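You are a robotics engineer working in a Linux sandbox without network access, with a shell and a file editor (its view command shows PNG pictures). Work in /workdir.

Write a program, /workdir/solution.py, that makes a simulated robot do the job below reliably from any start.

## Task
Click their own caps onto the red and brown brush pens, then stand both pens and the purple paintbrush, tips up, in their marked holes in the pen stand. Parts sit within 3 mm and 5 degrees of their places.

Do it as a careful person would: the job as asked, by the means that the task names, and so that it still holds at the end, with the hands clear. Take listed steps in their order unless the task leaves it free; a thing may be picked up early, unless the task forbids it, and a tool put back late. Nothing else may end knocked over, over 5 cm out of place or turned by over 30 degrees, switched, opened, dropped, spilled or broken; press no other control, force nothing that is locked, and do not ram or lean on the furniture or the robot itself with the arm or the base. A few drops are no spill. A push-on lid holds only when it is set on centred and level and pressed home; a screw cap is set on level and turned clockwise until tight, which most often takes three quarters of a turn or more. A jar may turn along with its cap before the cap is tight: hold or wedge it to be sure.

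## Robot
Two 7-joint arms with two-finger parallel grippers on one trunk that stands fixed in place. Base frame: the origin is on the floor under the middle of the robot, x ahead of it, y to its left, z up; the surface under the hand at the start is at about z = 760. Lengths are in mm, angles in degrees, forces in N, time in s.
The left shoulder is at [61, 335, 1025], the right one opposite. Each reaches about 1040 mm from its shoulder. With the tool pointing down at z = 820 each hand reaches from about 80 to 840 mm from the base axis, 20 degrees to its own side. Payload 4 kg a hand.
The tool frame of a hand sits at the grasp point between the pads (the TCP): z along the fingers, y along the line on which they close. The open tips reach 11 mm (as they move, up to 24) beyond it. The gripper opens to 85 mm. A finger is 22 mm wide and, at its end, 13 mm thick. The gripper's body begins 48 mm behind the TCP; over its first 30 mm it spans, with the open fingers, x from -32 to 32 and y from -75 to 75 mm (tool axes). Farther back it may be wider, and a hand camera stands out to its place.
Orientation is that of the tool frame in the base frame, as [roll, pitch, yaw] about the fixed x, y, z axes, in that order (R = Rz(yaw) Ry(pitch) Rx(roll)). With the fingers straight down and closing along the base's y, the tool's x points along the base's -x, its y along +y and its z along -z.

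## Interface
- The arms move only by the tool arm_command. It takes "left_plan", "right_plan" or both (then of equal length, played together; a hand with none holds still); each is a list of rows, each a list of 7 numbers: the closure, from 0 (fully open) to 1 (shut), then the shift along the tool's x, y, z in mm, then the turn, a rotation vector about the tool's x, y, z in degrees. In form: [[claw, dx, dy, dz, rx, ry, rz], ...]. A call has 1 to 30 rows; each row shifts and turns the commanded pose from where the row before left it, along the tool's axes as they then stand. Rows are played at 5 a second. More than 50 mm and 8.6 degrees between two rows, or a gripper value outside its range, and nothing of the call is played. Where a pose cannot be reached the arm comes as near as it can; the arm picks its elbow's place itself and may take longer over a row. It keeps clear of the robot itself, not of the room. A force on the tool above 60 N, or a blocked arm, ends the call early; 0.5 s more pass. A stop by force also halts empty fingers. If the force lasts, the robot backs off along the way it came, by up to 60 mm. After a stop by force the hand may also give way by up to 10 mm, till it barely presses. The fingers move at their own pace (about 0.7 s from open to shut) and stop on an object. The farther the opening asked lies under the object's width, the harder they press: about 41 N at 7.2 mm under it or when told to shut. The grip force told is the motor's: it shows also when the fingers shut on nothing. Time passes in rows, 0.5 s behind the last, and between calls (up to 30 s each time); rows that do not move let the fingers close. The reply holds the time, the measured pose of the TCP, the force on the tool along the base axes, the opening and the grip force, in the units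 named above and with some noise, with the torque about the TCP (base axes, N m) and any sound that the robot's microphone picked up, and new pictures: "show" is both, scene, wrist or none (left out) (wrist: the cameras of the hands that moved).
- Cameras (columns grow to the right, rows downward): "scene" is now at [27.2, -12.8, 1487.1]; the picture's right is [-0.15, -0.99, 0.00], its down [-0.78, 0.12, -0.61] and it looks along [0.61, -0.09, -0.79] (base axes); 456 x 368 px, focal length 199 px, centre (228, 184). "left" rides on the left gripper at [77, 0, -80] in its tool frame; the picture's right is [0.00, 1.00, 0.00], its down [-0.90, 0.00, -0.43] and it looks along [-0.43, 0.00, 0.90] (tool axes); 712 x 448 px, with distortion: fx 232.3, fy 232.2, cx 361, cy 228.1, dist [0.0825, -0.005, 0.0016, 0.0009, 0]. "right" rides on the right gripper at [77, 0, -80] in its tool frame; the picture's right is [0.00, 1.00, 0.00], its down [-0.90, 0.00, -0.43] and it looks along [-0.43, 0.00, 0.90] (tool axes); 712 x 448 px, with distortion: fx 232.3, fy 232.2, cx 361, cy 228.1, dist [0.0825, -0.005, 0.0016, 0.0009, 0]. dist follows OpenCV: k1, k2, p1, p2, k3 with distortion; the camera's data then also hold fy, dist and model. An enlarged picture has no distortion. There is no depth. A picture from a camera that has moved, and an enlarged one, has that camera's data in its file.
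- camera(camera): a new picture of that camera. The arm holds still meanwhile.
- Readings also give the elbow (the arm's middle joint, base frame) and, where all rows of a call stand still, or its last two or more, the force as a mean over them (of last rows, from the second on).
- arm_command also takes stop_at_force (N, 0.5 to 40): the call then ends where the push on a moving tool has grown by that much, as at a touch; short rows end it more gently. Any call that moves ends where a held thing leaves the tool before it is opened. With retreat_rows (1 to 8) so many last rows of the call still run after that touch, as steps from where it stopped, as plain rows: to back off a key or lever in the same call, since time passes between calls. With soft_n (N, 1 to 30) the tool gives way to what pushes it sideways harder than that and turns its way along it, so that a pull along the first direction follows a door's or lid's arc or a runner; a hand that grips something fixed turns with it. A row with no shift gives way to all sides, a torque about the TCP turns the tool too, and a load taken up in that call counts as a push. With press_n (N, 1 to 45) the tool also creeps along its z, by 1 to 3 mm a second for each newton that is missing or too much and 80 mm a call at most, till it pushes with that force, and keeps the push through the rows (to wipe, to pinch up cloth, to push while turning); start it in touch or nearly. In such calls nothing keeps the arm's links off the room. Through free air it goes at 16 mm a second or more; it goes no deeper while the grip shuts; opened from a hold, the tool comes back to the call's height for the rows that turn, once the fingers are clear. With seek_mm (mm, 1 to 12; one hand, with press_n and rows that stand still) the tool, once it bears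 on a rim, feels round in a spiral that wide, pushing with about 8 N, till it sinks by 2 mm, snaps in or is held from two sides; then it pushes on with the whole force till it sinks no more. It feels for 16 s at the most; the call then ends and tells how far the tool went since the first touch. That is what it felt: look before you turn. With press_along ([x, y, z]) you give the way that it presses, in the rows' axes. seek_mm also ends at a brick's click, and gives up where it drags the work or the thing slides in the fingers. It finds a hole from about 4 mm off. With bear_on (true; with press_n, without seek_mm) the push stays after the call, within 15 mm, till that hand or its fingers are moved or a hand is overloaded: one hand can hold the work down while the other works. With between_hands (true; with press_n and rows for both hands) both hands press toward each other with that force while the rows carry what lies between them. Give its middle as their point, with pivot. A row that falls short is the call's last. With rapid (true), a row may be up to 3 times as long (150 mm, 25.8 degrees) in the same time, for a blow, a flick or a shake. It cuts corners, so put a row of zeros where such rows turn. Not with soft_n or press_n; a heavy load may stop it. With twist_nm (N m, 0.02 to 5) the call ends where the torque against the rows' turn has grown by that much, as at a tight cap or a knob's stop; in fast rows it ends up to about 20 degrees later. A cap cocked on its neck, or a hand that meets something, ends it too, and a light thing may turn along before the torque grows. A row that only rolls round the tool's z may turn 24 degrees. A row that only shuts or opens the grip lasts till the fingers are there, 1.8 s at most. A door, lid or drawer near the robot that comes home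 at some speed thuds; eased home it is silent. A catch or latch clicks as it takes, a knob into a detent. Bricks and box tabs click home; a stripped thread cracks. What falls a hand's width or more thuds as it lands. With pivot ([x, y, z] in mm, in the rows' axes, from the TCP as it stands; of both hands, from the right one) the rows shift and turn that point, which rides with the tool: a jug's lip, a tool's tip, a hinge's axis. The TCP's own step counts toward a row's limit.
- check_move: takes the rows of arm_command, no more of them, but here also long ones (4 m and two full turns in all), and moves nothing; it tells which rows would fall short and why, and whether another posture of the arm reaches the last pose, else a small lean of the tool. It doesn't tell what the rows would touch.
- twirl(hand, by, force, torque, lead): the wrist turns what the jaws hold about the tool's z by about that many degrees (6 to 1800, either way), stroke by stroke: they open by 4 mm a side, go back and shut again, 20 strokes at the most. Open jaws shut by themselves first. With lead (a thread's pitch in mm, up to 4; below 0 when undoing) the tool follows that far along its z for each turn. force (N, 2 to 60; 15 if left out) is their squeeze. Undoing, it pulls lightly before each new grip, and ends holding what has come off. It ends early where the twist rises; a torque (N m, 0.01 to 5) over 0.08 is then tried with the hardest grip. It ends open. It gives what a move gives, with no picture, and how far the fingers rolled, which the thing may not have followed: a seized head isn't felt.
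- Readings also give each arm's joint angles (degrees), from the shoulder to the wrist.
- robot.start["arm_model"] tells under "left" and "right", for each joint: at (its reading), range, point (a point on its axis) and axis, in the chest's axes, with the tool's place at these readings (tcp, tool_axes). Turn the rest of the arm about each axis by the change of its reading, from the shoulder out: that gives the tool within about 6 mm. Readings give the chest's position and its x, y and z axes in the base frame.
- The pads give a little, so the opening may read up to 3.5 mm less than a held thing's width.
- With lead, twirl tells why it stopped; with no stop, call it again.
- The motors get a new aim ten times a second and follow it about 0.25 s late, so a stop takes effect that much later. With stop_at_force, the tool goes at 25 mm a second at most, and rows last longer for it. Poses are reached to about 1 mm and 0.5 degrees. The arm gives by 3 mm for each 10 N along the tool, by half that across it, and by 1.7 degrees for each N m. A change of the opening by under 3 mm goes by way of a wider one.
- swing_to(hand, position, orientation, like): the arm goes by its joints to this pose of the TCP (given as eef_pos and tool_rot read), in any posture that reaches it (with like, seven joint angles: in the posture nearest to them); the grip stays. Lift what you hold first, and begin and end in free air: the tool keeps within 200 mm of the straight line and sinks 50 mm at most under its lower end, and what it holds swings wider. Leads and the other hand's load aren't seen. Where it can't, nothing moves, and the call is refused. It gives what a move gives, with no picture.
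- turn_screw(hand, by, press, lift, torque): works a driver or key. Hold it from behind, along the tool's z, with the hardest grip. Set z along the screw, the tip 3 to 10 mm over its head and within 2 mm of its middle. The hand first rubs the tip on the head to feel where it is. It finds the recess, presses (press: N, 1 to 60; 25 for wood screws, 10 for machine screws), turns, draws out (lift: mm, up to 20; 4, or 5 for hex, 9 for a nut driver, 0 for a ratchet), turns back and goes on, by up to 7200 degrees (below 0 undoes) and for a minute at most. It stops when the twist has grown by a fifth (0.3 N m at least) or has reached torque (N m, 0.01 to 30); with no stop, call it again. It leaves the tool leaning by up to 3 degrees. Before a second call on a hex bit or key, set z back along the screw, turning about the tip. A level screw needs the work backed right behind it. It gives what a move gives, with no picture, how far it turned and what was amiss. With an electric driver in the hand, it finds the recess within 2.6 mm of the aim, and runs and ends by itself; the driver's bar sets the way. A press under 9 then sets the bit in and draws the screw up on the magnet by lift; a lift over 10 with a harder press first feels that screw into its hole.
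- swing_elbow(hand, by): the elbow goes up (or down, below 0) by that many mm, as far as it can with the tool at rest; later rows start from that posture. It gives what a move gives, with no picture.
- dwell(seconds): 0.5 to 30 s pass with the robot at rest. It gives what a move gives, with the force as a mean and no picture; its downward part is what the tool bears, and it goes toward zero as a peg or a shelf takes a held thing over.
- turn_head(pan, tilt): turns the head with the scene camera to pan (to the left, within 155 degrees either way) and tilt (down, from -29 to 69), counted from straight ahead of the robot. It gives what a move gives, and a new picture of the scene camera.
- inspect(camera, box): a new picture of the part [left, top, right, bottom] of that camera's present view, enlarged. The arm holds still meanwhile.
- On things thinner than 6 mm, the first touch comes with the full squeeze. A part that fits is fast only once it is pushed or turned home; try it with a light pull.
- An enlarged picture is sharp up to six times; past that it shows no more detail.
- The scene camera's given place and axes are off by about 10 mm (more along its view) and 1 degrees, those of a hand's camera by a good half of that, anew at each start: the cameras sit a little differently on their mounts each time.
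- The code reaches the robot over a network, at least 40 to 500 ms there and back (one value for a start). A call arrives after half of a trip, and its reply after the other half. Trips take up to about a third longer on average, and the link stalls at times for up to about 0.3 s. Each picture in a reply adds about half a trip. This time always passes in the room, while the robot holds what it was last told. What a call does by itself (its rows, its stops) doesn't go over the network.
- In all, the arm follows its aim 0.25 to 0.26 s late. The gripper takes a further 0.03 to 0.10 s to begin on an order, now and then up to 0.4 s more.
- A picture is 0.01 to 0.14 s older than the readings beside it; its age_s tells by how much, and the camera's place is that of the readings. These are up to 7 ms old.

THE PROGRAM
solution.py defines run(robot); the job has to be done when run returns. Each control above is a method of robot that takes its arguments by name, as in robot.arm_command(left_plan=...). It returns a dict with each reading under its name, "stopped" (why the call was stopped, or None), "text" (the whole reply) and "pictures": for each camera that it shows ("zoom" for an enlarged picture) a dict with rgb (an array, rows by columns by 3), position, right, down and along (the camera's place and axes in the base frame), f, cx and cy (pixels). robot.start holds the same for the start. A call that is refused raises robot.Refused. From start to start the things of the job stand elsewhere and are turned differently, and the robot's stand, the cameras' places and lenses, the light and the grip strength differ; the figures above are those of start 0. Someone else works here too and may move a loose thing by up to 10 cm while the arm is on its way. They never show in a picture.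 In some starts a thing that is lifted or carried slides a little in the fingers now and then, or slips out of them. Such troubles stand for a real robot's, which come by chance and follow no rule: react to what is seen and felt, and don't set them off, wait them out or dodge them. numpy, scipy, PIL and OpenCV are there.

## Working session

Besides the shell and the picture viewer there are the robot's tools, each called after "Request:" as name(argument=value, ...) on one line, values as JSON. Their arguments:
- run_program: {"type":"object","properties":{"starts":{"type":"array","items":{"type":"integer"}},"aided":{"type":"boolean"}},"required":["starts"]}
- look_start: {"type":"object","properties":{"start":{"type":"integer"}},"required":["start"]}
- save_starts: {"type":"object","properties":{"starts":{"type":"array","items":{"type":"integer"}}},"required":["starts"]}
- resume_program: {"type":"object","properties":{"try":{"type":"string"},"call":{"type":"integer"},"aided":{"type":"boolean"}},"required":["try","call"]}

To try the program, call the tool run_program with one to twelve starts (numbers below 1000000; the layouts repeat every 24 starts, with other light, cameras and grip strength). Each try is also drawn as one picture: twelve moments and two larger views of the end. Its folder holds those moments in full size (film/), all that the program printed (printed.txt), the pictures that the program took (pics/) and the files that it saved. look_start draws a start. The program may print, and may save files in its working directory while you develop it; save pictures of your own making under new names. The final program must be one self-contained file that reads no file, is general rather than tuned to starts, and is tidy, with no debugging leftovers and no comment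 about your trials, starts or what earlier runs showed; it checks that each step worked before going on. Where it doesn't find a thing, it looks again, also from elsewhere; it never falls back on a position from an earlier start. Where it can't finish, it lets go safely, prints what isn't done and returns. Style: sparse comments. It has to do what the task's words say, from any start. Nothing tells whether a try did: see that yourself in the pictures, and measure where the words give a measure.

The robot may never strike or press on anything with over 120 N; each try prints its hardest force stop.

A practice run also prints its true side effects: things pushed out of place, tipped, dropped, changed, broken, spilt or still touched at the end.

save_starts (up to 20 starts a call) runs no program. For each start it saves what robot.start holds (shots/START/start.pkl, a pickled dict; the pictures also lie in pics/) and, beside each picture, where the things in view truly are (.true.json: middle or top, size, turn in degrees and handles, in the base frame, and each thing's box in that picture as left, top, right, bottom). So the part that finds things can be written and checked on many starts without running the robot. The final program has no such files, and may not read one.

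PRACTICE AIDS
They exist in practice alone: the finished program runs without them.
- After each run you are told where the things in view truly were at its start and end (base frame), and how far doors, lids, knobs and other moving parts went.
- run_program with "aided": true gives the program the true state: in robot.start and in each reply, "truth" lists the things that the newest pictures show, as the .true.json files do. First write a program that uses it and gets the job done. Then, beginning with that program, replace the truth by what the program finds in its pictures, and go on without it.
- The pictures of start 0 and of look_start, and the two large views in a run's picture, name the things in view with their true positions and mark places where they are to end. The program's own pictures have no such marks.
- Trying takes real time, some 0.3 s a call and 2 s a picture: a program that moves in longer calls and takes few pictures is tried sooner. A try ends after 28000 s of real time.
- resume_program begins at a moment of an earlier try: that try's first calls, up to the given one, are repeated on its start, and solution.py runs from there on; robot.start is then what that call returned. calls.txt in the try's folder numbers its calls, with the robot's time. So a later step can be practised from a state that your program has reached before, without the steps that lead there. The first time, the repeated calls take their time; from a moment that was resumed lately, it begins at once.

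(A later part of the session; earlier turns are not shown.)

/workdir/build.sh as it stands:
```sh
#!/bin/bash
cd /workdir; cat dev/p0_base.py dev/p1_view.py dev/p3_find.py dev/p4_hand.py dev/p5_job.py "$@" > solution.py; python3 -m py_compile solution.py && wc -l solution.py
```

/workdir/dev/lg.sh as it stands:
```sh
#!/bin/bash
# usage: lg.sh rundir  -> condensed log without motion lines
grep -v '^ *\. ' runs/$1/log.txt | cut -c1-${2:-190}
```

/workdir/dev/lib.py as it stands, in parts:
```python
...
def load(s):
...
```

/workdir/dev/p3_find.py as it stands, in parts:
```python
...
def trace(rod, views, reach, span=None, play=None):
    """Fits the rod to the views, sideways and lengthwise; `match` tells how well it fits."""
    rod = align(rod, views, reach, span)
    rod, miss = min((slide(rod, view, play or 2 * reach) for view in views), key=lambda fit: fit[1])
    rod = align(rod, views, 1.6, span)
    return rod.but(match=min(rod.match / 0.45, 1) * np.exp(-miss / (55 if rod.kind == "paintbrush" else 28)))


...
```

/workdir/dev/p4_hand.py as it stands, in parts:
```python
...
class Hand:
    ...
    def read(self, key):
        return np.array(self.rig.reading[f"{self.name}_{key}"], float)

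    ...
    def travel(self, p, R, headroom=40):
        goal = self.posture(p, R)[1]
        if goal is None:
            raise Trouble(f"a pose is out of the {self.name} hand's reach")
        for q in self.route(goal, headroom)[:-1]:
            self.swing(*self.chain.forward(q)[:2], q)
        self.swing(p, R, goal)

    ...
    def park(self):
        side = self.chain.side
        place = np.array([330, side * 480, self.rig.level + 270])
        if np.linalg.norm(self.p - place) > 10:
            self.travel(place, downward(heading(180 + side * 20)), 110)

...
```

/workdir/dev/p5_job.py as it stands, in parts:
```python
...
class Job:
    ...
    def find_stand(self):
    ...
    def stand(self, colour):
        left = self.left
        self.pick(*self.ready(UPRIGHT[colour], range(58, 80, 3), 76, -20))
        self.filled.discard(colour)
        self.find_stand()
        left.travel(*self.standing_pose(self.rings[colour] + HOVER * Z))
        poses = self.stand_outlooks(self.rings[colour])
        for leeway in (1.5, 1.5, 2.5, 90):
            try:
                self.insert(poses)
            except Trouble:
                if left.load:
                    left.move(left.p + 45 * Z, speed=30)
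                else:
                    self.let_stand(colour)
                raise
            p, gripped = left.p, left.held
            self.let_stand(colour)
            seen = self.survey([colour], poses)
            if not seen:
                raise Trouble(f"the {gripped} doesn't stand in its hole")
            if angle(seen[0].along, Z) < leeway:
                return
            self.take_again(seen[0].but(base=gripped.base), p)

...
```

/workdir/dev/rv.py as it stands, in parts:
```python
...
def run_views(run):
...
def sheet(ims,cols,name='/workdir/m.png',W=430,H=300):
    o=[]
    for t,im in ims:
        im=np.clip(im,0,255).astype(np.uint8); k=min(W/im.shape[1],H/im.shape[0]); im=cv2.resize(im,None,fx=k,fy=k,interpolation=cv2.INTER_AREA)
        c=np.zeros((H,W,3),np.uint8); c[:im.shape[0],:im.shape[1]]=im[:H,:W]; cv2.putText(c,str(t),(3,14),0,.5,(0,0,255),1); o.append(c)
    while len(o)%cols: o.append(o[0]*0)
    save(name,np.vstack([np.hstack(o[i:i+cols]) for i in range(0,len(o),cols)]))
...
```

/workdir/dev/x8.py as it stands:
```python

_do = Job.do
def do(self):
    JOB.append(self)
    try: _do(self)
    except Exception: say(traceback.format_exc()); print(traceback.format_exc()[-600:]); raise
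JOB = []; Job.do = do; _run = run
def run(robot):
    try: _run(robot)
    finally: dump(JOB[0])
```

View /workdir/m.png

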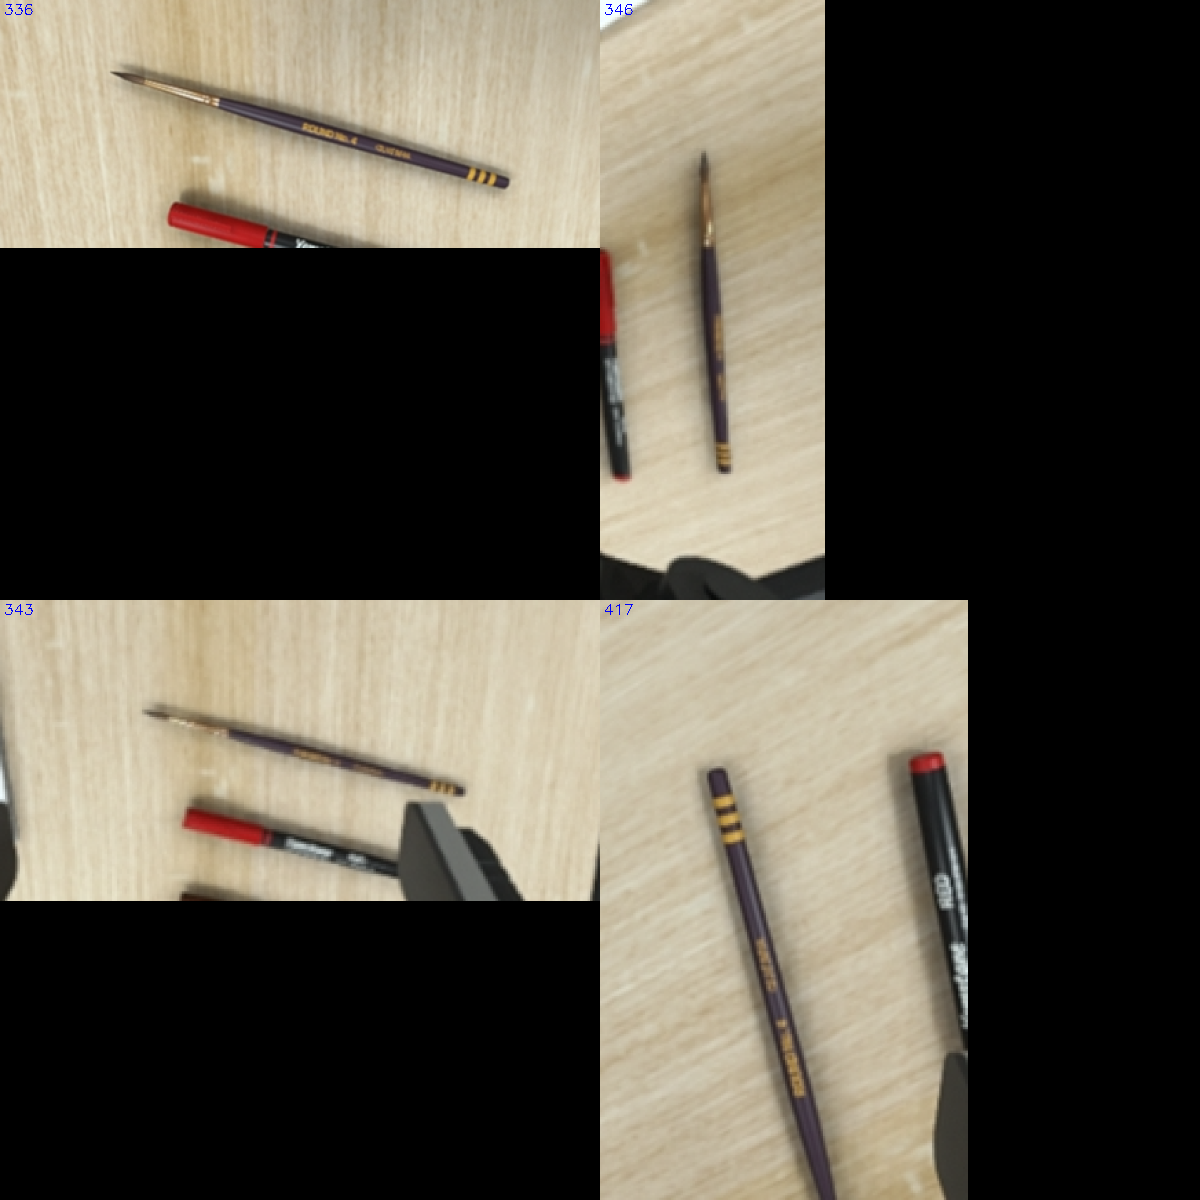

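```bash
cd /workdir && export OMP_NUM_THREADS=1 OPENBLAS_NUM_THREADS=1 && cat > /tmp/a.py <<'E'
exec(open('/workdir/dev/rv.py').read())
import collections
stat=collections.defaultdict(list)
name={'red pen':'red brush pen','brown pen':'brown brush pen','red capped pen':'red brush pen','brown capped pen':'brown brush pen','red cap':'red pen cap','brown cap':'brown pen cap','purple paintbrush':'round paintbrush'}
for d in sorted(glob.glob('runs/012_*')):
    V,M,level=pickle.load(open(d+'/views.pkl','rb'))
    close={n:('dist' not in pic) for n,h,pic,_ in V}
    T={}
    for l in open(d+'/log.txt'):
        m=re.match(r'\s*T (.*) \[(.*)\] (\S+) (\S+)',l)
        if m: T[m[1]]=np.array(eval(m[2]))
        m=re.match(r'\s*< search V(\d+) (.*?) [\d.]+ = (.*)',l)
        if m:
            for mid,sc in re.findall(r'mid \[(.*?)\].*? m ([\d.]+)>',m[3]):
                mid=np.array(mid.split(),float); e=np.linalg.norm((mid-T[name[m[2]]])[:2])
                stat[m[2].split(' ',1)[1],close[int(m[1])],e<12].append((float(sc),d[9:],int(m[1]),round(e)))
for k in sorted(stat):
    v=stat[k]
    if k[2]:
        best={}
        for s,d,n,e in v: best[d,n]=max(best.get((d,n),0),s)
        v=sorted((s,*kk) for kk,s in best.items()); print(k,len(v),'low',v[:6])
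    else: print(k,len(v),'high',sorted(v)[::-1][:6])
V,level=run_views('012_start15'); sheet([(417,V[417].rgb),(336,V[336].rgb)],2,W=712,H=450)
E
python3 /tmp/a.py; grep -h '< pick' runs/012_*/log.txt | awk '{print $(NF-2), $3,$4,$5}' | sort | head -12; grep -c take_again runs/012_*/log.txt
```

```text
('cap', False, np.False_) 42 high [(0.31, 'start14', 86, 27), (0.23, 'start13', 76, 229), (0.23, 'start0', 78, 251), (0.22, 'start9', 74, 88), (0.22, 'start17', 73, 87), (0.22, 'start14', 215, 198)]
('cap', False, np.True_) 20 low [(0.3, 'start9', 74), (0.87, 'start14', 86), (0.91, 'start10', 79), (0.96, 'start15', 76), (0.97, 'start0', 196), (0.98, 'start0', 78)]
('cap', True, np.False_) 54 high [(0.27, 'start16', 76, 123), (0.27, 'start11', 75, 122), (0.27, 'start10', 81, 122), (0.26, 'start9', 80, 120), (0.26, 'start17', 75, 121), (0.26, 'start12', 76, 120)]
('cap', True, np.True_) 40 low [(0.96, 'start9', 205), (0.97, 'start0', 198), (0.97, 'start11', 196), (0.97, 'start12', 105), (0.97, 'start14', 88), (0.97, 'start14', 217)]
('capped pen', True, np.False_) 20 high [(0.38, 'start13', 383, 210), (0.26, 'start12', 368, 229), (0.2, 'start0', 394, 169), (0.18, 'start9', 421, 174), (0.18, 'start16', 406, 185), (0.18, 'start0', 437, 170)]
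('capped pen', True, np.True_) 20 low [(0.84, 'start14', 442), (0.88, 'start17', 414), (0.91, 'start0', 437), (0.91, 'start15', 504), (0.93, 'start16', 406), (0.94, 'start10', 428)]
('paintbrush', False, np.False_) 73 high [(0.26, 'start15', 414, 118), (0.26, 'start14', 322, 250), (0.24, 'start9', 311, 246), (0.23, 'start15', 376, 478), (0.21, 'start13', 313, 417), (0.21, 'start0', 310, 595)]
('paintbrush', False, np.True_) 20 low [(0.44, 'start13', 313), (0.47, 'start14', 322), (0.48, 'start15', 308), (0.48, 'start9', 311), (0.52, 'start0', 310), (0.55, 'start11', 306)]
('paintbrush', True, np.False_) 48 high [(0.41, 'start14', 324, 29), (0.26, 'start15', 310, 266), (0.25, 'start15', 310, 48), (0.24, 'start9', 313, 48), (0.23, 'start15', 336, 207), (0.23, 'start0', 312, 38)]
('paintbrush', True, np.True_) 20 low [(0.56, 'start0', 343), (0.56, 'start15', 363), (0.58, 'start15', 410), (0.61, 'start15', 336), (0.64, 'start14', 350), (0.65, 'start15', 417)]
('pen', False, np.False_) 61 high [(0.55, 'start15', 189, 271), (0.53, 'start9', 191, 262), (0.49, 'start14', 201, 274), (0.47, 'start15', 194, 278), (0.47, 'start14', 208, 276), (0.47, 'start14', 201, 252)]
('pen', False, np.True_) 20 low [(0.26, 'start14', 50), (0.42, 'start0', 52), (0.5, 'start14', 55), (0.52, 'start11', 49), (0.56, 'start12', 50), (0.58, 'start9', 49)]
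('pen', True, np.False_) 52 high [(0.42, 'start9', 52, 56), (0.42, 'start10', 55, 55), (0.4, 'start17', 51, 54), (0.39, 'start11', 51, 55), (0.37, 'start16', 52, 53), (0.37, 'start14', 58, 54)]
('pen', True, np.True_) 30 low [(0.8, 'start14', 58), (0.81, 'start14', 77), (0.85, 'start0', 54), (0.86, 'start15', 72), (0.89, 'start0', 74), (0.9, 'start12', 70)]
0.62> <purple paintbrush mid
0.62> <red capped pen
0.63> <brown capped pen
0.64> <purple paintbrush mid
0.65> <purple paintbrush mid
0.66> <purple paintbrush mid
0.66> <purple paintbrush mid
0.66> <purple paintbrush mid
0.66> <red capped pen
0.67> <purple paintbrush mid
0.67> <purple paintbrush mid
0.68> <purple paintbrush mid
runs/012_start0/log.txt:0
runs/012_start10/log.txt:1
runs/012_start11/log.txt:0
runs/012_start12/log.txt:0
runs/012_start13/log.txt:1
runs/012_start14/log.txt:0
runs/012_start15/log.txt:0
runs/012_start16/log.txt:0
runs/012_start17/log.txt:0
runs/012_start9/log.txt:2
```

View /workdir/m.png

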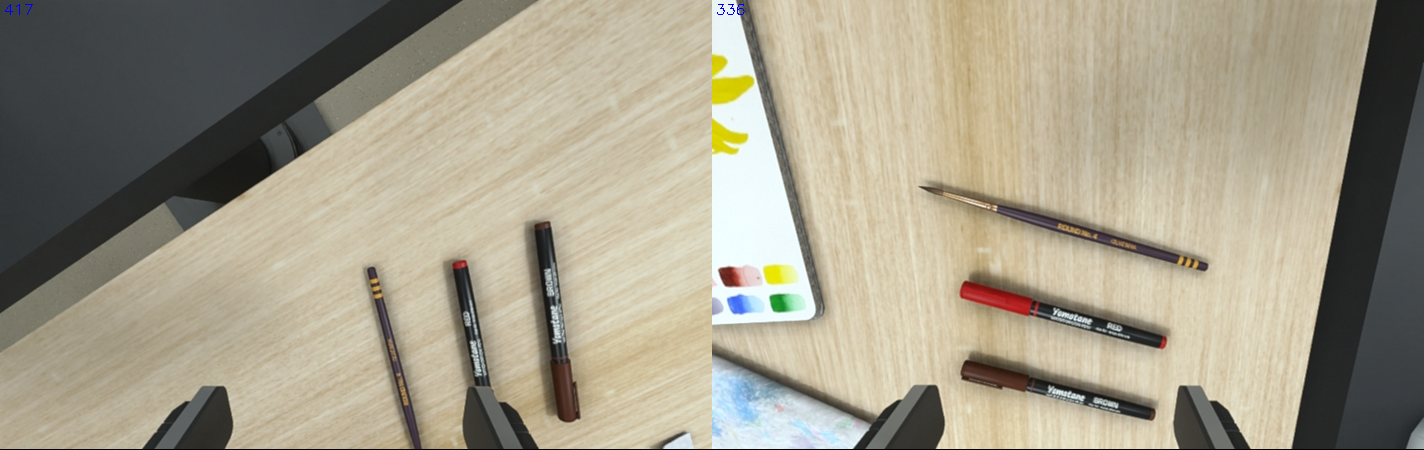

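```bash
cd /workdir && for s in 9 10 13; do echo "== $s"; ./dev/lg.sh 012_start$s 150 | awk '/> stand /{f=1} f' | grep -E 'sight_hole  =|survey  =|take_again|T round|> stand|!' | awk '/stand brown/{exit} 1' | tail -32; done
```

```text
== 9
   T round paintbrush [385.0, -130.0, 907.0] 122.0 23
   T round paintbrush [401.0, -231.0, 922.0] 105.0 1
     T round paintbrush [400.0, -230.0, 922.0] 105.0 1
     T round paintbrush [400.0, -231.0, 922.0] 105.0 1
  < sight_hole  = [<purple paintbrush mid [ 400.3 -230.7  922.8] hd 74.0 el 89.2 m 0.75> [ 400.4 -232.4  801.6]]
    T round paintbrush [400.0, -232.0, 899.0] 105.0 0
    T round paintbrush [400.0, -233.0, 864.0] 105.0 1
   T round paintbrush [400.0, -237.0, 863.0] 105.0 3
 < survey  = [<purple paintbrush mid [ 400.  -236.9  862.8] hd -86.5 el 86.8 m 0.83>]
 > take_again <purple paintbrush mid [ 400.6 -237.7  863.8] hd -86.5 el 86.8 m 0.83> [ 399.7 -208.9  857.6] @371 t=790.8
    T round paintbrush [399.0, -237.0, 863.0] 105.0 3
    T round paintbrush [399.0, -239.0, 926.0] 105.0 4
  < sight_hole  = [<purple paintbrush mid [ 399.  -239.5  926.5] hd -90.6 el 86.5 m 0.66> [ 399.9 -232.2  801.2]]
    T round paintbrush [399.0, -232.0, 923.0] 105.0 0
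     T round paintbrush [399.0, -232.0, 924.0] 105.0 0
  < sight_hole  = [<purple paintbrush mid [ 399.2 -232.2  925.2] hd 164.6 el 89.3 m 0.66> [ 400.  -232.3  801.4]]
    T round paintbrush [400.0, -232.0, 897.0] 105.0 0
    T round paintbrush [400.0, -232.0, 864.0] 105.0 1
   T round paintbrush [400.0, -237.0, 863.0] 106.0 3
 < survey  = [<purple paintbrush mid [ 399.9 -236.8  862.8] hd -83.1 el 86.9 m 0.83>]
 > take_again <purple paintbrush mid [ 401.  -238.5  864.7] hd -83.1 el 86.9 m 0.83> [ 400.1 -210.1  856.6] @392 t=826.5
    T round paintbrush [401.0, -237.0, 864.0] 105.0 3
    T round paintbrush [402.0, -238.0, 926.0] 106.0 3
     T round paintbrush [402.0, -238.0, 925.0] 106.0 3
  < sight_hole  = [<purple paintbrush mid [ 401.5 -238.2  925.8] hd -86.5 el 86.6 m 0.69> [ 399.9 -232.1  801.3]]
    T round paintbrush [400.0, -232.0, 924.0] 106.0 0
     T round paintbrush [400.0, -231.0, 924.0] 106.0 0
  < sight_hole  = [<purple paintbrush mid [ 400.9 -232.3  925.2] hd 98.3 el 89.8 m 0.68> [ 399.9 -232.1  801.1]]
    T round paintbrush [398.0, -231.0, 897.0] 106.0 0
    T round paintbrush [400.0, -231.0, 864.0] 106.0 0
   T round paintbrush [400.0, -231.0, 863.0] 106.0 0
 < survey  = [<purple paintbrush mid [ 399.5 -230.8  862.9] hd -48.8 el 89.9 m 0.82>]
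== 10
    T round paintbrush [595.0, -72.0, 817.0] -65.0 85
 > standing_pose [ 449.9 -331.2  831.8] @333 t=712.7
   T round paintbrush [562.0, -134.0, 849.0] 170.0 75
   T round paintbrush [529.0, -200.0, 875.0] 147.0 54
   T round paintbrush [505.0, -228.0, 897.0] 142.0 40
   T round paintbrush [486.0, -261.0, 908.0] 131.0 27
   T round paintbrush [460.0, -289.0, 926.0] 121.0 14
   T round paintbrush [448.0, -325.0, 924.0] 115.0 4
     T round paintbrush [448.0, -325.0, 924.0] 116.0 4
  < sight_hole  = [<purple paintbrush mid [ 448.8 -323.7  925. ] hd 105.5 el 85.5 m 0.78> [ 450.1 -331.1  801.6]]
    T round paintbrush [449.0, -333.0, 925.0] 116.0 0
     T round paintbrush [449.0, -333.0, 924.0] 116.0 0
     T round paintbrush [450.0, -333.0, 924.0] 116.0 0
     T round paintbrush [449.0, -333.0, 924.0] 116.0 0
  < sight_hole  = [<purple paintbrush mid [ 450.3 -332.1  925.5] hd -69.1 el 89.6 m 0.76> [ 450.3 -331.1  801.2]]
    T round paintbrush [449.0, -332.0, 898.0] 116.0 0
    T round paintbrush [450.0, -332.0, 863.0] 116.0 0
   T round paintbrush [448.0, -329.0, 864.0] 116.0 3
 < survey  = [<purple paintbrush mid [ 447.9 -327.6  863.2] hd 122.4 el 87.2 m 0.93>]
 > take_again <purple paintbrush mid [ 448.2 -327.4  864.5] hd 122.4 el 87.2 m 0.93> [ 445.4 -315.1  851. ] @357 t=755.6
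    T round paintbrush [448.0, -328.0, 863.0] 117.0 3
    T round paintbrush [446.0, -326.0, 926.0] 118.0 3
     T round paintbrush [447.0, -326.0, 926.0] 118.0 3
     T round paintbrush [446.0, -326.0, 926.0] 118.0 3
  < sight_hole  = [<purple paintbrush mid [ 446.7 -324.1  927.1] hd 105.9 el 86.5 m 0.80> [ 449.3 -330.7  801.1]]
    T round paintbrush [449.0, -333.0, 924.0] 118.0 0
     T round paintbrush [449.0, -332.0, 924.0] 118.0 0
  < sight_hole  = [<purple paintbrush mid [ 448.7 -331.   924.9] hd -100.3 el 89.9 m 0.75> [ 449.1 -330.7  801.3]]
    T round paintbrush [449.0, -332.0, 897.0] 118.0 0
    T round paintbrush [449.0, -331.0, 863.0] 118.0 0
   T round paintbrush [448.0, -331.0, 863.0] 118.0 0
 < survey  = [<purple paintbrush mid [ 448.5 -330.1  863.2] hd 36.4 el 89.8 m 0.92>]
== 13
> stand purple @309 t=633.7
    T round paintbrush [545.0, -124.0, 770.0] -68.0 86
    T round paintbrush [543.0, -124.0, 816.0] -68.0 85
    T round paintbrush [543.0, -124.0, 816.0] -68.0 86
 > standing_pose [ 399.9 -381.8  831.8] @334 t=682.5
   T round paintbrush [512.0, -185.0, 848.0] 175.0 72
   T round paintbrush [479.0, -252.0, 875.0] 145.0 53
   T round paintbrush [436.0, -313.0, 908.0] 127.0 29
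   T round paintbrush [398.0, -375.0, 925.0] 114.0 4
  < sight_hole  = [<purple paintbrush mid [ 398.4 -374.8  926.8] hd 103.9 el 85.7 m 0.65> [ 400.2 -382.   802.3]]
    T round paintbrush [400.0, -382.0, 924.0] 115.0 0
  < sight_hole  = [<purple paintbrush mid [ 400.  -382.1  925.4] hd 155.6 el 89.8 m 0.69> [ 400.1 -381.8  802. ]]
    T round paintbrush [399.0, -382.0, 898.0] 115.0 0
    T round paintbrush [399.0, -383.0, 864.0] 115.0 0
   T round paintbrush [401.0, -384.0, 864.0] 115.0 1
   T round paintbrush [405.0, -382.0, 863.0] 115.0 3
 < survey  = [<purple paintbrush mid [ 405.  -382.   863.2] hd 5.3 el 86.4 m 0.90>]
 > take_again <purple paintbrush mid [ 405.2 -382.1  864.7] hd 5.3 el 86.4 m 0.90> [ 394.3 -366.   849.8] @356 t=721.7
    T round paintbrush [399.0, -384.0, 864.0] 115.0 1
    T round paintbrush [399.0, -382.0, 926.0] 115.0 1
  < sight_hole  = [<purple paintbrush mid [ 398.6 -381.5  927.1] hd -90.0 el 89.6 m 0.66> [ 400.  -381.8  802. ]]
    T round paintbrush [400.0, -382.0, 899.0] 115.0 0
    T round paintbrush [400.0, -382.0, 863.0] 115.0 0
   T round paintbrush [400.0, -383.0, 864.0] 115.0 1
   T round paintbrush [400.0, -382.0, 863.0] 115.0 0
 < survey  = [<purple paintbrush mid [ 400.3 -381.9  863.2] hd -21.9 el 89.8 m 0.90>]
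```

```bash
cd /workdir && python3 - <<'E'
import re
p='dev/p5_job.py'; s=open(p).read()
s=s.replace("""        self.find_stand()
        left.travel(*self.standing_pose""","""        self.find_stand()
        self.right.park()
        left.travel(*self.standing_pose""")
open(p,'w').write(s)
p='dev/p3_find.py'; s=open(p).read()
s=s.replace('(55 if rod.kind == "paintbrush" else 28)','(85 if rod.kind == "paintbrush" else 28)')
open(p,'w').write(s)
E
./build.sh dev/dbg.py dev/x8.py
```

```text
1456 solution.py
```

Request:
run_program(starts=[42,67,92,117,142,167,1003,2050,31337,500012])

```text
start 42: the program ran to its end; ended at 863 s after 455 calls; force stops 0; side effects: none; picture: runs/013_start42/film.png
truly, at the start (base frame, mm): red brush pen middle [511.0, 137.0, 765.0], turned -156.0 degrees; brown brush pen middle [512.0, 84.0, 765.0], turned -153.0 degrees; round paintbrush middle [544.0, -73.0, 770.0], turned -67.0 degrees; red pen cap middle [696.0, 64.0, 766.0], turned 17.0 degrees; brown pen cap middle [677.0, 54.0, 767.0], turned 25.0 degrees; pen stand middle [400.0, -290.0, 781.0], turned -90.0 degrees; sketchbook cover middle [607.0, -193.0, 764.0], turned to -0.0 degrees (shut 180.0, open 0.0); mixing dish middle [540.0, -415.0, 765.0], turned -86.0 degrees; rinse jar middle [675.0, -385.0, 807.0], turned -90.0 degrees; stained paper towel middle [613.0, 198.0, 764.0]; ochre paint cake middle [746.0, -246.0, 769.0], turned -90.0 degrees; sienna paint cake middle [746.0, -268.0, 769.0], turned -89.0 degrees; green paint cake middle [746.0, -224.0, 769.0], turned -88.0 degrees; grey paint cake middle [746.0, -290.0, 769.0], turned -92.0 degrees; emerald paint cake middle [746.0, -202.0, 769.0], turned -91.0 degrees; sky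 paint cake middle [746.0, -180.0, 769.0], turned -89.0 degrees
truly, at the end (base frame, mm): red brush pen middle [401.0, -248.0, 835.0], turned 116.0 degrees; brown brush pen middle [401.0, -290.0, 835.0], turned 110.0 degrees; round paintbrush middle [400.0, -333.0, 863.0], turned 104.0 degrees; red pen cap middle [400.0, -247.0, 886.0], turned 103.0 degrees; brown pen cap middle [402.0, -289.0, 886.0], turned 45.0 degrees; pen stand middle [400.0, -290.0, 781.0], turned -90.0 degrees; sponge middle [550.0, -560.0, 776.0]; mixing dish middle [540.0, -415.0, 765.0], turned -86.0 degrees; yellow brush pen middle [581.0, 439.0, 766.0], turned -92.0 degrees; green brush pen middle [587.0, 407.0, 766.0], turned -91.0 degrees; watercolour block middle [565.0, 585.0, 765.0], turned -93.0 degrees; blue brush pen middle [581.0, 379.0, 766.0], turned -94.0 degrees; black brush pen middle [587.0, 349.0, 766.0], turned -94.0 degrees; masking tape middle [560.0, -680.0, 769.0], turned -90.0 degrees; yellow pen cap middle [631.0, 439.0, 767.0], turned -92.0 degrees; green pen cap middle [637.0, 408.0, 767.0], turned -91.0 degrees
truly, parts that move: sketchbook cover turns from 180 (shut) to 0 (open) degrees: -0 at the start, -0 to -0 on the way, -0 at the end; supply box lid turns from 0 (shut) to 125 (open) degrees: -0 at the start, -0 to -0 on the way, -0 at the end
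Both pens are capped, and all three stand in their holes.

start 67: the program ran to its end; ended at 945 s after 467 calls; force stops 0; side effects: none; picture: runs/013_start67/film.png
truly, at the start (base frame, mm): red brush pen middle [511.0, 88.0, 765.0], turned -156.0 degrees; brown brush pen middle [511.0, 34.0, 765.0], turned -153.0 degrees; round paintbrush middle [544.0, -123.0, 770.0], turned -67.0 degrees; red pen cap middle [696.0, 14.0, 766.0], turned 18.0 degrees; brown pen cap middle [677.0, 5.0, 767.0], turned 25.0 degrees; pen stand middle [400.0, -340.0, 781.0], turned -90.0 degrees; stained paper towel middle [613.0, 148.0, 764.0]; black brush pen middle [586.0, 299.0, 766.0], turned -94.0 degrees; sketchbook cover middle [607.0, -243.0, 764.0], turned to -0.0 degrees (shut 180.0, open 0.0); blue brush pen middle [580.0, 329.0, 766.0], turned -94.0 degrees; sketchbook middle [595.0, -31.0, 764.0], turned -87.0 degrees; black pen cap middle [637.0, 297.0, 767.0], turned -94.0 degrees; green brush pen middle [586.0, 357.0, 766.0], turned -91.0 degrees; blue pen cap middle [631.0, 328.0, 767.0], turned -94.0 degrees; set square middle [763.0, 158.0, 785.0], turned -87.0 degrees; yellow brush pen middle [580.0, 389.0, 766.0], turned -92.0 degrees
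truly, at the end (base frame, mm): red brush pen middle [401.0, -298.0, 835.0], turned 106.0 degrees; brown brush pen middle [401.0, -339.0, 835.0], turned 93.0 degrees; round paintbrush middle [400.0, -383.0, 863.0], turned 121.0 degrees; red pen cap middle [402.0, -298.0, 886.0], turned 29.0 degrees; brown pen cap middle [402.0, -339.0, 886.0], turned 18.0 degrees; pen stand middle [400.0, -340.0, 781.0], turned -90.0 degrees; mixing dish middle [540.0, -465.0, 765.0], turned -86.0 degrees; watercolour block middle [565.0, 535.0, 765.0], turned -93.0 degrees; sponge middle [550.0, -610.0, 776.0]; yellow brush pen middle [580.0, 389.0, 766.0], turned -92.0 degrees; green brush pen middle [586.0, 357.0, 766.0], turned -91.0 degrees; blue brush pen middle [580.0, 329.0, 766.0], turned -94.0 degrees; black brush pen middle [586.0, 299.0, 766.0], turned -94.0 degrees; yellow pen cap middle [631.0, 390.0, 767.0], turned -92.0 degrees; rinse jar middle [675.0, -435.0, 807.0], turned -90.0 degrees; green pen cap middle [637.0, 358.0, 767.0], turned -91.0 degrees
truly, parts that move: sketchbook cover turns from 180 (shut) to 0 (open) degrees: -0 at the start, -0 to -0 on the way, -0 at the end; supply box lid turns from 0 (shut) to 125 (open) degrees: -0 at the start, -0 to -0 on the way, -0 at the end
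Both pens are capped, and all three stand in their holes.

start 92: the program ran to its end; ended at 917 s after 451 calls; force stops 0; side effects: none; picture: runs/013_start92/film.png
truly, at the start (base frame, mm): red brush pen middle [511.0, 138.0, 765.0], turned -156.0 degrees; brown brush pen middle [511.0, 84.0, 765.0], turned -153.0 degrees; round paintbrush middle [544.0, -73.0, 770.0], turned -67.0 degrees; red pen cap middle [696.0, 64.0, 766.0], turned 18.0 degrees; brown pen cap middle [677.0, 55.0, 767.0], turned 25.0 degrees; pen stand middle [400.0, -290.0, 781.0], turned -90.0 degrees; sketchbook cover middle [607.0, -193.0, 764.0], turned to -0.0 degrees (shut 180.0, open 0.0); stained paper towel middle [613.0, 198.0, 764.0]; sketchbook middle [595.0, 19.0, 764.0], turned -87.0 degrees; mixing dish middle [540.0, -415.0, 765.0], turned -86.0 degrees; black brush pen middle [586.0, 349.0, 766.0], turned -94.0 degrees; rinse jar middle [675.0, -385.0, 807.0], turned -90.0 degrees; blue brush pen middle [580.0, 379.0, 766.0], turned -94.0 degrees; black pen cap middle [637.0, 347.0, 767.0], turned -94.0 degrees; ochre ink pencil middle [703.0, -77.0, 764.0], turned 3.0 degrees; set square middle [763.0, 208.0, 785.0], turned -87.0 degrees
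truly, at the end (base frame, mm): red brush pen middle [400.0, -248.0, 835.0], turned 105.0 degrees; brown brush pen middle [401.0, -290.0, 835.0], turned 101.0 degrees; round paintbrush middle [400.0, -332.0, 863.0], turned 102.0 degrees; red pen cap middle [401.0, -248.0, 886.0], turned 42.0 degrees; brown pen cap middle [400.0, -289.0, 886.0], turned 138.0 degrees; pen stand middle [400.0, -290.0, 781.0], turned -90.0 degrees; sponge middle [550.0, -560.0, 776.0]; mixing dish middle [540.0, -415.0, 765.0], turned -86.0 degrees; yellow brush pen middle [580.0, 439.0, 766.0], turned -92.0 degrees; watercolour block middle [565.0, 585.0, 765.0], turned -93.0 degrees; green brush pen middle [586.0, 407.0, 766.0], turned -91.0 degrees; blue brush pen middle [580.0, 379.0, 766.0], turned -94.0 degrees; black brush pen middle [586.0, 349.0, 766.0], turned -94.0 degrees; masking tape middle [560.0, -680.0, 769.0], turned -90.0 degrees; yellow pen cap middle [631.0, 440.0, 767.0], turned -92.0 degrees; green pen cap middle [637.0, 408.0, 767.0], turned -91.0 degrees
truly, parts that move: sketchbook cover turns from 180 (shut) to 0 (open) degrees: -0 at the start, -0 to -0 on the way, -0 at the end; supply box lid turns from 0 (shut) to 125 (open) degrees: -0 at the start, -0 to -0 on the way, -0 at the end
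Both pens are capped, and all three stand in their holes.

start 117: the program ran to its end; ended at 914 s after 455 calls; force stops 0; side effects: none; picture: runs/013_start117/film.png
truly, at the start (base frame, mm): red brush pen middle [511.0, 87.0, 765.0], turned -156.0 degrees; brown brush pen middle [511.0, 34.0, 765.0], turned -153.0 degrees; round paintbrush middle [544.0, -123.0, 770.0], turned -67.0 degrees; red pen cap middle [696.0, 14.0, 766.0], turned 17.0 degrees; brown pen cap middle [677.0, 4.0, 767.0], turned 25.0 degrees; pen stand middle [400.0, -340.0, 781.0], turned -90.0 degrees; sketchbook cover middle [607.0, -243.0, 764.0], turned to -0.0 degrees (shut 180.0, open 0.0); rinse jar middle [675.0, -435.0, 807.0], turned -90.0 degrees; mixing dish middle [540.0, -465.0, 765.0], turned -86.0 degrees; stained paper towel middle [613.0, 148.0, 764.0]; green paint cake middle [746.0, -274.0, 769.0], turned -88.0 degrees; ochre paint cake middle [746.0, -296.0, 769.0], turned -90.0 degrees; emerald paint cake middle [746.0, -252.0, 769.0], turned -91.0 degrees; sienna paint cake middle [746.0, -318.0, 769.0], turned -89.0 degrees; sketchbook middle [595.0, -32.0, 764.0], turned -87.0 degrees; black brush pen middle [587.0, 299.0, 766.0], turned -94.0 degrees
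truly, at the end (base frame, mm): red brush pen middle [400.0, -297.0, 835.0], turned 106.0 degrees; brown brush pen middle [400.0, -340.0, 835.0], turned 116.0 degrees; round paintbrush middle [400.0, -382.0, 863.0], turned 117.0 degrees; red pen cap middle [401.0, -297.0, 886.0], turned 44.0 degrees; brown pen cap middle [401.0, -339.0, 886.0], turned 43.0 degrees; pen stand middle [400.0, -340.0, 781.0], turned -90.0 degrees; mixing dish middle [540.0, -465.0, 765.0], turned -86.0 degrees; watercolour block middle [565.0, 535.0, 765.0], turned -93.0 degrees; sponge middle [550.0, -610.0, 776.0]; yellow brush pen middle [581.0, 389.0, 766.0], turned -92.0 degrees; green brush pen middle [587.0, 357.0, 766.0], turned -91.0 degrees; blue brush pen middle [581.0, 329.0, 766.0], turned -94.0 degrees; black brush pen middle [587.0, 299.0, 766.0], turned -94.0 degrees; yellow pen cap middle [631.0, 389.0, 767.0], turned -92.0 degrees; rinse jar middle [675.0, -435.0, 807.0], turned -90.0 degrees; masking tape middle [560.0, -730.0, 769.0], turned -90.0 degrees
truly, parts that move: sketchbook cover turns from 180 (shut) to 0 (open) degrees: -0 at the start, -0 to -0 on the way, -0 at the end; supply box lid turns from 0 (shut) to 125 (open) degrees: -0 at the start, -0 to -0 on the way, -0 at the end
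Both pens are capped, and all three stand in their holes.

start 142: the program ran to its end; ended at 885 s after 477 calls; force stops 0; side effects: none; picture: runs/013_start142/film.png
truly, at the start (base frame, mm): red brush pen middle [511.0, 87.0, 765.0], turned -156.0 degrees; brown brush pen middle [511.0, 34.0, 765.0], turned -153.0 degrees; round paintbrush middle [544.0, -123.0, 770.0], turned -67.0 degrees; red pen cap middle [696.0, 14.0, 766.0], turned 17.0 degrees; brown pen cap middle [677.0, 4.0, 767.0], turned 25.0 degrees; pen stand middle [400.0, -340.0, 781.0], turned -90.0 degrees; stained paper towel middle [613.0, 148.0, 764.0]; black brush pen middle [587.0, 299.0, 766.0], turned -94.0 degrees; sketchbook cover middle [607.0, -243.0, 764.0], turned to -0.0 degrees (shut 180.0, open 0.0); blue brush pen middle [581.0, 329.0, 766.0], turned -94.0 degrees; sketchbook middle [595.0, -32.0, 764.0], turned -87.0 degrees; black pen cap middle [637.0, 297.0, 767.0], turned -94.0 degrees; green brush pen middle [587.0, 357.0, 766.0], turned -91.0 degrees; blue pen cap middle [631.0, 328.0, 767.0], turned -94.0 degrees; yellow brush pen middle [581.0, 389.0, 766.0], turned -92.0 degrees; set square middle [763.0, 157.0, 785.0], turned -87.0 degrees
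truly, at the end (base frame, mm): red brush pen middle [401.0, -298.0, 835.0], turned 90.0 degrees; brown brush pen middle [399.0, -340.0, 835.0], turned 106.0 degrees; round paintbrush middle [401.0, -382.0, 863.0], turned 124.0 degrees; red pen cap middle [402.0, -298.0, 886.0], turned 15.0 degrees; brown pen cap middle [400.0, -340.0, 886.0], turned 43.0 degrees; pen stand middle [400.0, -340.0, 781.0], turned -90.0 degrees; mixing dish middle [540.0, -465.0, 765.0], turned -86.0 degrees; watercolour block middle [565.0, 535.0, 765.0], turned -93.0 degrees; sponge middle [550.0, -610.0, 776.0]; yellow brush pen middle [581.0, 389.0, 766.0], turned -92.0 degrees; green brush pen middle [587.0, 357.0, 766.0], turned -91.0 degrees; blue brush pen middle [581.0, 329.0, 766.0], turned -94.0 degrees; black brush pen middle [587.0, 299.0, 766.0], turned -94.0 degrees; yellow pen cap middle [631.0, 389.0, 767.0], turned -92.0 degrees; rinse jar middle [675.0, -435.0, 807.0], turned -90.0 degrees; green pen cap middle [637.0, 358.0, 767.0], turned -91.0 degrees
truly, parts that move: sketchbook cover turns from 180 (shut) to 0 (open) degrees: -0 at the start, -0 to -0 on the way, -0 at the end; supply box lid turns from 0 (shut) to 125 (open) degrees: -0 at the start, -0 to -0 on the way, -0 at the end
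Both pens are capped, and all three stand in their holes.

start 167: the program ran to its end; ended at 858 s after 452 calls; force stops 0; side effects: none; picture: runs/013_start167/film.png
truly, at the start (base frame, mm): red brush pen middle [511.0, 88.0, 765.0], turned -156.0 degrees; brown brush pen middle [511.0, 34.0, 765.0], turned -153.0 degrees; round paintbrush middle [544.0, -123.0, 770.0], turned -67.0 degrees; red pen cap middle [696.0, 14.0, 766.0], turned 18.0 degrees; brown pen cap middle [677.0, 5.0, 767.0], turned 25.0 degrees; stained paper towel middle [613.0, 148.0, 764.0]; sketchbook middle [595.0, -31.0, 764.0], turned -87.0 degrees; set square middle [763.0, 158.0, 785.0], turned -87.0 degrees; black brush pen middle [586.0, 299.0, 766.0], turned -94.0 degrees; black pen cap middle [637.0, 297.0, 767.0], turned -94.0 degrees; blue brush pen middle [580.0, 329.0, 766.0], turned -94.0 degrees; pen stand middle [400.0, -340.0, 781.0], turned -90.0 degrees; blue pen cap middle [631.0, 328.0, 767.0], turned -94.0 degrees; green brush pen middle [586.0, 357.0, 766.0], turned -91.0 degrees; black ink pencil middle [740.0, -51.0, 768.0], turned 0.0 degrees; green pen cap middle [637.0, 358.0, 767.0], turned -91.0 degrees
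truly, at the end (base frame, mm): red brush pen middle [400.0, -298.0, 835.0], turned 108.0 degrees; brown brush pen middle [400.0, -339.0, 835.0], turned 102.0 degrees; round paintbrush middle [400.0, -382.0, 863.0], turned 120.0 degrees; red pen cap middle [400.0, -298.0, 886.0], turned 40.0 degrees; brown pen cap middle [401.0, -339.0, 886.0], turned 19.0 degrees; pen stand middle [400.0, -340.0, 781.0], turned -90.0 degrees; mixing dish middle [540.0, -465.0, 765.0], turned -86.0 degrees; watercolour block middle [565.0, 535.0, 765.0], turned -93.0 degrees; sponge middle [550.0, -610.0, 776.0]; yellow brush pen middle [580.0, 389.0, 766.0], turned -92.0 degrees; green brush pen middle [586.0, 357.0, 766.0], turned -91.0 degrees; blue brush pen middle [580.0, 329.0, 766.0], turned -94.0 degrees; black brush pen middle [586.0, 299.0, 766.0], turned -94.0 degrees; yellow pen cap middle [631.0, 390.0, 767.0], turned -92.0 degrees; rinse jar middle [675.0, -435.0, 807.0], turned -90.0 degrees; green pen cap middle [637.0, 358.0, 767.0], turned -91.0 degrees
truly, parts that move: sketchbook cover turns from 180 (shut) to 0 (open) degrees: -0 at the start, -0 to -0 on the way, -0 at the end; supply box lid turns from 0 (shut) to 125 (open) degrees: -0 at the start, -0 to -0 on the way, -0 at the end
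Both pens are capped, and all three stand in their holes.

start 1003: the program ran to its end; ended at 1071 s after 546 calls; force stops 0; side effects: none; picture: runs/013_start1003/film.png
truly, at the start (base frame, mm): red brush pen middle [511.0, 87.0, 765.0], turned -156.0 degrees; brown brush pen middle [511.0, 34.0, 765.0], turned -153.0 degrees; round paintbrush middle [544.0, -123.0, 770.0], turned -67.0 degrees; red pen cap middle [696.0, 14.0, 766.0], turned 17.0 degrees; brown pen cap middle [677.0, 4.0, 767.0], turned 25.0 degrees; pen stand middle [400.0, -340.0, 781.0], turned -90.0 degrees; sketchbook cover middle [607.0, -243.0, 764.0], turned to -0.0 degrees (shut 180.0, open 0.0); sketchbook middle [595.0, -32.0, 764.0], turned -87.0 degrees; ochre ink pencil middle [703.0, -127.0, 764.0], turned 3.0 degrees; mixing dish middle [540.0, -465.0, 765.0], turned -86.0 degrees; rinse jar middle [675.0, -435.0, 807.0], turned -90.0 degrees; sky paint cake middle [746.0, -230.0, 769.0], turned -89.0 degrees; emerald paint cake middle [746.0, -252.0, 769.0], turned -91.0 degrees; green paint cake middle [746.0, -274.0, 769.0], turned -88.0 degrees; ochre paint cake middle [746.0, -296.0, 769.0], turned -90.0 degrees; sienna paint cake middle [746.0, -318.0, 769.0], turned -89.0 degrees
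truly, at the end (base frame, mm): red brush pen middle [400.0, -299.0, 835.0], turned 104.0 degrees; brown brush pen middle [401.0, -340.0, 835.0], turned 100.0 degrees; round paintbrush middle [400.0, -382.0, 863.0], turned 120.0 degrees; red pen cap middle [401.0, -298.0, 886.0], turned 44.0 degrees; brown pen cap middle [400.0, -339.0, 886.0], turned 136.0 degrees; pen stand middle [400.0, -340.0, 781.0], turned -90.0 degrees; mixing dish middle [540.0, -465.0, 765.0], turned -86.0 degrees; watercolour block middle [565.0, 535.0, 765.0], turned -93.0 degrees; sponge middle [550.0, -610.0, 776.0]; yellow brush pen middle [581.0, 389.0, 766.0], turned -92.0 degrees; green brush pen middle [587.0, 357.0, 766.0], turned -91.0 degrees; blue brush pen middle [581.0, 329.0, 766.0], turned -94.0 degrees; black brush pen middle [587.0, 299.0, 766.0], turned -94.0 degrees; yellow pen cap middle [631.0, 389.0, 767.0], turned -92.0 degrees; rinse jar middle [675.0, -435.0, 807.0], turned -90.0 degrees; green pen cap middle [637.0, 358.0, 767.0], turned -91.0 degrees
truly, parts that move: sketchbook cover turns from 180 (shut) to 0 (open) degrees: -0 at the start, -0 to -0 on the way, -0 at the end; supply box lid turns from 0 (shut) to 125 (open) degrees: -0 at the start, -0 to -0 on the way, -0 at the end
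Setback: pen and cap can't be made out in the fingers
Both pens are capped, and all three stand in their holes.

start 2050: the program ran to its end; ended at 1066 s after 472 calls; force stops 0; side effects: none; picture: runs/013_start2050/film.png
truly, at the start (base frame, mm): red brush pen middle [561.0, 138.0, 765.0], turned -156.0 degrees; brown brush pen middle [561.0, 84.0, 765.0], turned -153.0 degrees; round paintbrush middle [594.0, -73.0, 770.0], turned -67.0 degrees; red pen cap middle [746.0, 64.0, 766.0], turned 18.0 degrees; brown pen cap middle [727.0, 55.0, 767.0], turned 25.0 degrees; stained paper towel middle [663.0, 198.0, 764.0]; sketchbook middle [645.0, 19.0, 764.0], turned -87.0 degrees; pen stand middle [450.0, -290.0, 781.0], turned -90.0 degrees; black brush pen middle [636.0, 349.0, 766.0], turned -94.0 degrees; blue brush pen middle [630.0, 379.0, 766.0], turned -94.0 degrees; black pen cap middle [687.0, 347.0, 767.0], turned -94.0 degrees; set square middle [813.0, 208.0, 785.0], turned -87.0 degrees; green brush pen middle [636.0, 407.0, 766.0], turned -91.0 degrees; blue pen cap middle [681.0, 378.0, 767.0], turned -94.0 degrees; yellow brush pen middle [630.0, 439.0, 766.0], turned -92.0 degrees; green pen cap middle [687.0, 408.0, 767.0], turned -91.0 degrees
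truly, at the end (base frame, mm): red brush pen middle [450.0, -247.0, 835.0], turned 129.0 degrees; brown brush pen middle [450.0, -290.0, 835.0], turned 118.0 degrees; round paintbrush middle [450.0, -331.0, 863.0], turned 117.0 degrees; red pen cap middle [449.0, -247.0, 886.0], turned 174.0 degrees; brown pen cap middle [451.0, -289.0, 886.0], turned 27.0 degrees; pen stand middle [450.0, -290.0, 781.0], turned -90.0 degrees; mixing dish middle [590.0, -415.0, 765.0], turned -86.0 degrees; sponge middle [600.0, -560.0, 776.0]; yellow brush pen middle [630.0, 439.0, 766.0], turned -92.0 degrees; watercolour block middle [615.0, 585.0, 765.0], turned -93.0 degrees; green brush pen middle [636.0, 407.0, 766.0], turned -91.0 degrees; blue brush pen middle [630.0, 379.0, 766.0], turned -94.0 degrees; black brush pen middle [636.0, 349.0, 766.0], turned -94.0 degrees; masking tape middle [610.0, -680.0, 769.0], turned -90.0 degrees; yellow pen cap middle [681.0, 440.0, 767.0], turned -92.0 degrees
truly, parts that move: sketchbook cover turns from 180 (shut) to 0 (open) degrees: -0 at the start, -0 to -0 on the way, -0 at the end; supply box lid turns from 0 (shut) to 125 (open) degrees: -0 at the start, -0 to -0 on the way, -0 at the end; paint box lid turns from 0 (shut) to 180 (open) degrees: 180 at the start, 180 to 180 on the way, 180 at the end
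Both pens are capped, and all three stand in their holes.

start 31337: the program ran to its end; ended at 862 s after 442 calls; force stops 0; side effects: none; picture: runs/013_start31337/film.png
truly, at the start (base frame, mm): red brush pen middle [511.0, 187.0, 765.0], turned -156.0 degrees; brown brush pen middle [512.0, 134.0, 765.0], turned -153.0 degrees; round paintbrush middle [544.0, -23.0, 770.0], turned -67.0 degrees; red pen cap middle [696.0, 114.0, 766.0], turned 17.0 degrees; brown pen cap middle [677.0, 104.0, 767.0], turned 25.0 degrees; stained paper towel middle [613.0, 248.0, 764.0]; pen stand middle [400.0, -240.0, 781.0], turned -90.0 degrees; sketchbook middle [595.0, 68.0, 764.0], turned -87.0 degrees; black brush pen middle [587.0, 399.0, 766.0], turned -94.0 degrees; sketchbook cover middle [607.0, -143.0, 764.0], turned to -0.0 degrees (shut 180.0, open 0.0); blue brush pen middle [581.0, 429.0, 766.0], turned -94.0 degrees; black pen cap middle [637.0, 397.0, 767.0], turned -94.0 degrees; set square middle [763.0, 257.0, 785.0], turned -87.0 degrees; blue pen cap middle [631.0, 428.0, 767.0], turned -94.0 degrees; green brush pen middle [587.0, 457.0, 766.0], turned -91.0 degrees; green pen cap middle [637.0, 458.0, 767.0], turned -91.0 degrees
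truly, at the end (base frame, mm): red brush pen middle [401.0, -197.0, 835.0], turned 95.0 degrees; brown brush pen middle [401.0, -240.0, 835.0], turned 106.0 degrees; round paintbrush middle [401.0, -282.0, 863.0], turned 105.0 degrees; red pen cap middle [401.0, -196.0, 886.0], turned 77.0 degrees; brown pen cap middle [401.0, -240.0, 886.0], turned 37.0 degrees; sponge middle [550.0, -510.0, 776.0]; pen stand middle [400.0, -240.0, 781.0], turned -90.0 degrees; yellow brush pen middle [581.0, 489.0, 766.0], turned -92.0 degrees; mixing dish middle [540.0, -365.0, 765.0], turned -86.0 degrees; blue brush pen middle [581.0, 429.0, 766.0], turned -94.0 degrees; green brush pen middle [587.0, 457.0, 766.0], turned -91.0 degrees; black brush pen middle [587.0, 399.0, 766.0], turned -94.0 degrees; masking tape middle [560.0, -630.0, 769.0], turned -90.0 degrees; watercolour block middle [565.0, 635.0, 765.0], turned -93.0 degrees; yellow pen cap middle [631.0, 489.0, 767.0], turned -92.0 degrees; blue pen cap middle [631.0, 428.0, 767.0], turned -94.0 degrees
truly, parts that move: sketchbook cover turns from 180 (shut) to 0 (open) degrees: -0 at the start, -0 to -0 on the way, -0 at the end; supply box lid turns from 0 (shut) to 125 (open) degrees: -0 at the start, -0 to -0 on the way, -0 at the end
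Both pens are capped, and all three stand in their holes.

start 500012: the program ran to its end; ended at 940 s after 457 calls; force stops 0; side effects: none; picture: runs/013_start500012/film.png
truly, at the start (base frame, mm): red brush pen middle [511.0, 137.0, 765.0], turned -156.0 degrees; brown brush pen middle [512.0, 84.0, 765.0], turned -153.0 degrees; round paintbrush middle [544.0, -73.0, 770.0], turned -67.0 degrees; red pen cap middle [696.0, 64.0, 766.0], turned 17.0 degrees; brown pen cap middle [677.0, 54.0, 767.0], turned 25.0 degrees; stained paper towel middle [613.0, 198.0, 764.0]; pen stand middle [400.0, -290.0, 781.0], turned -90.0 degrees; sketchbook middle [595.0, 18.0, 764.0], turned -87.0 degrees; black brush pen middle [587.0, 349.0, 766.0], turned -94.0 degrees; blue brush pen middle [581.0, 379.0, 766.0], turned -94.0 degrees; black pen cap middle [637.0, 347.0, 767.0], turned -94.0 degrees; set square middle [763.0, 207.0, 785.0], turned -87.0 degrees; sketchbook cover middle [607.0, -193.0, 764.0], turned to -0.0 degrees (shut 180.0, open 0.0); green brush pen middle [587.0, 407.0, 766.0], turned -91.0 degrees; blue pen cap middle [631.0, 378.0, 767.0], turned -94.0 degrees; yellow brush pen middle [581.0, 439.0, 766.0], turned -92.0 degrees
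truly, at the end (base frame, mm): red brush pen middle [400.0, -248.0, 835.0], turned 104.0 degrees; brown brush pen middle [401.0, -290.0, 835.0], turned 105.0 degrees; round paintbrush middle [400.0, -332.0, 863.0], turned 104.0 degrees; red pen cap middle [401.0, -247.0, 886.0], turned 43.0 degrees; brown pen cap middle [401.0, -289.0, 886.0], turned 43.0 degrees; pen stand middle [400.0, -290.0, 781.0], turned -90.0 degrees; sponge middle [550.0, -560.0, 776.0]; mixing dish middle [540.0, -415.0, 765.0], turned -86.0 degrees; yellow brush pen middle [581.0, 439.0, 766.0], turned -92.0 degrees; green brush pen middle [587.0, 407.0, 766.0], turned -91.0 degrees; watercolour block middle [565.0, 585.0, 765.0], turned -93.0 degrees; blue brush pen middle [581.0, 379.0, 766.0], turned -94.0 degrees; black brush pen middle [587.0, 349.0, 766.0], turned -94.0 degrees; masking tape middle [560.0, -680.0, 769.0], turned -90.0 degrees; yellow pen cap middle [631.0, 439.0, 767.0], turned -92.0 degrees; green pen cap middle [637.0, 408.0, 767.0], turned -91.0 degrees
truly, parts that move: sketchbook cover turns from 180 (shut) to 0 (open) degrees: -0 at the start, -0 to -0 on the way, -0 at the end; supply box lid turns from 0 (shut) to 125 (open) degrees: -0 at the start, -0 to -0 on the way, -0 at the end
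Both pens are capped, and all three stand in their holes.
```

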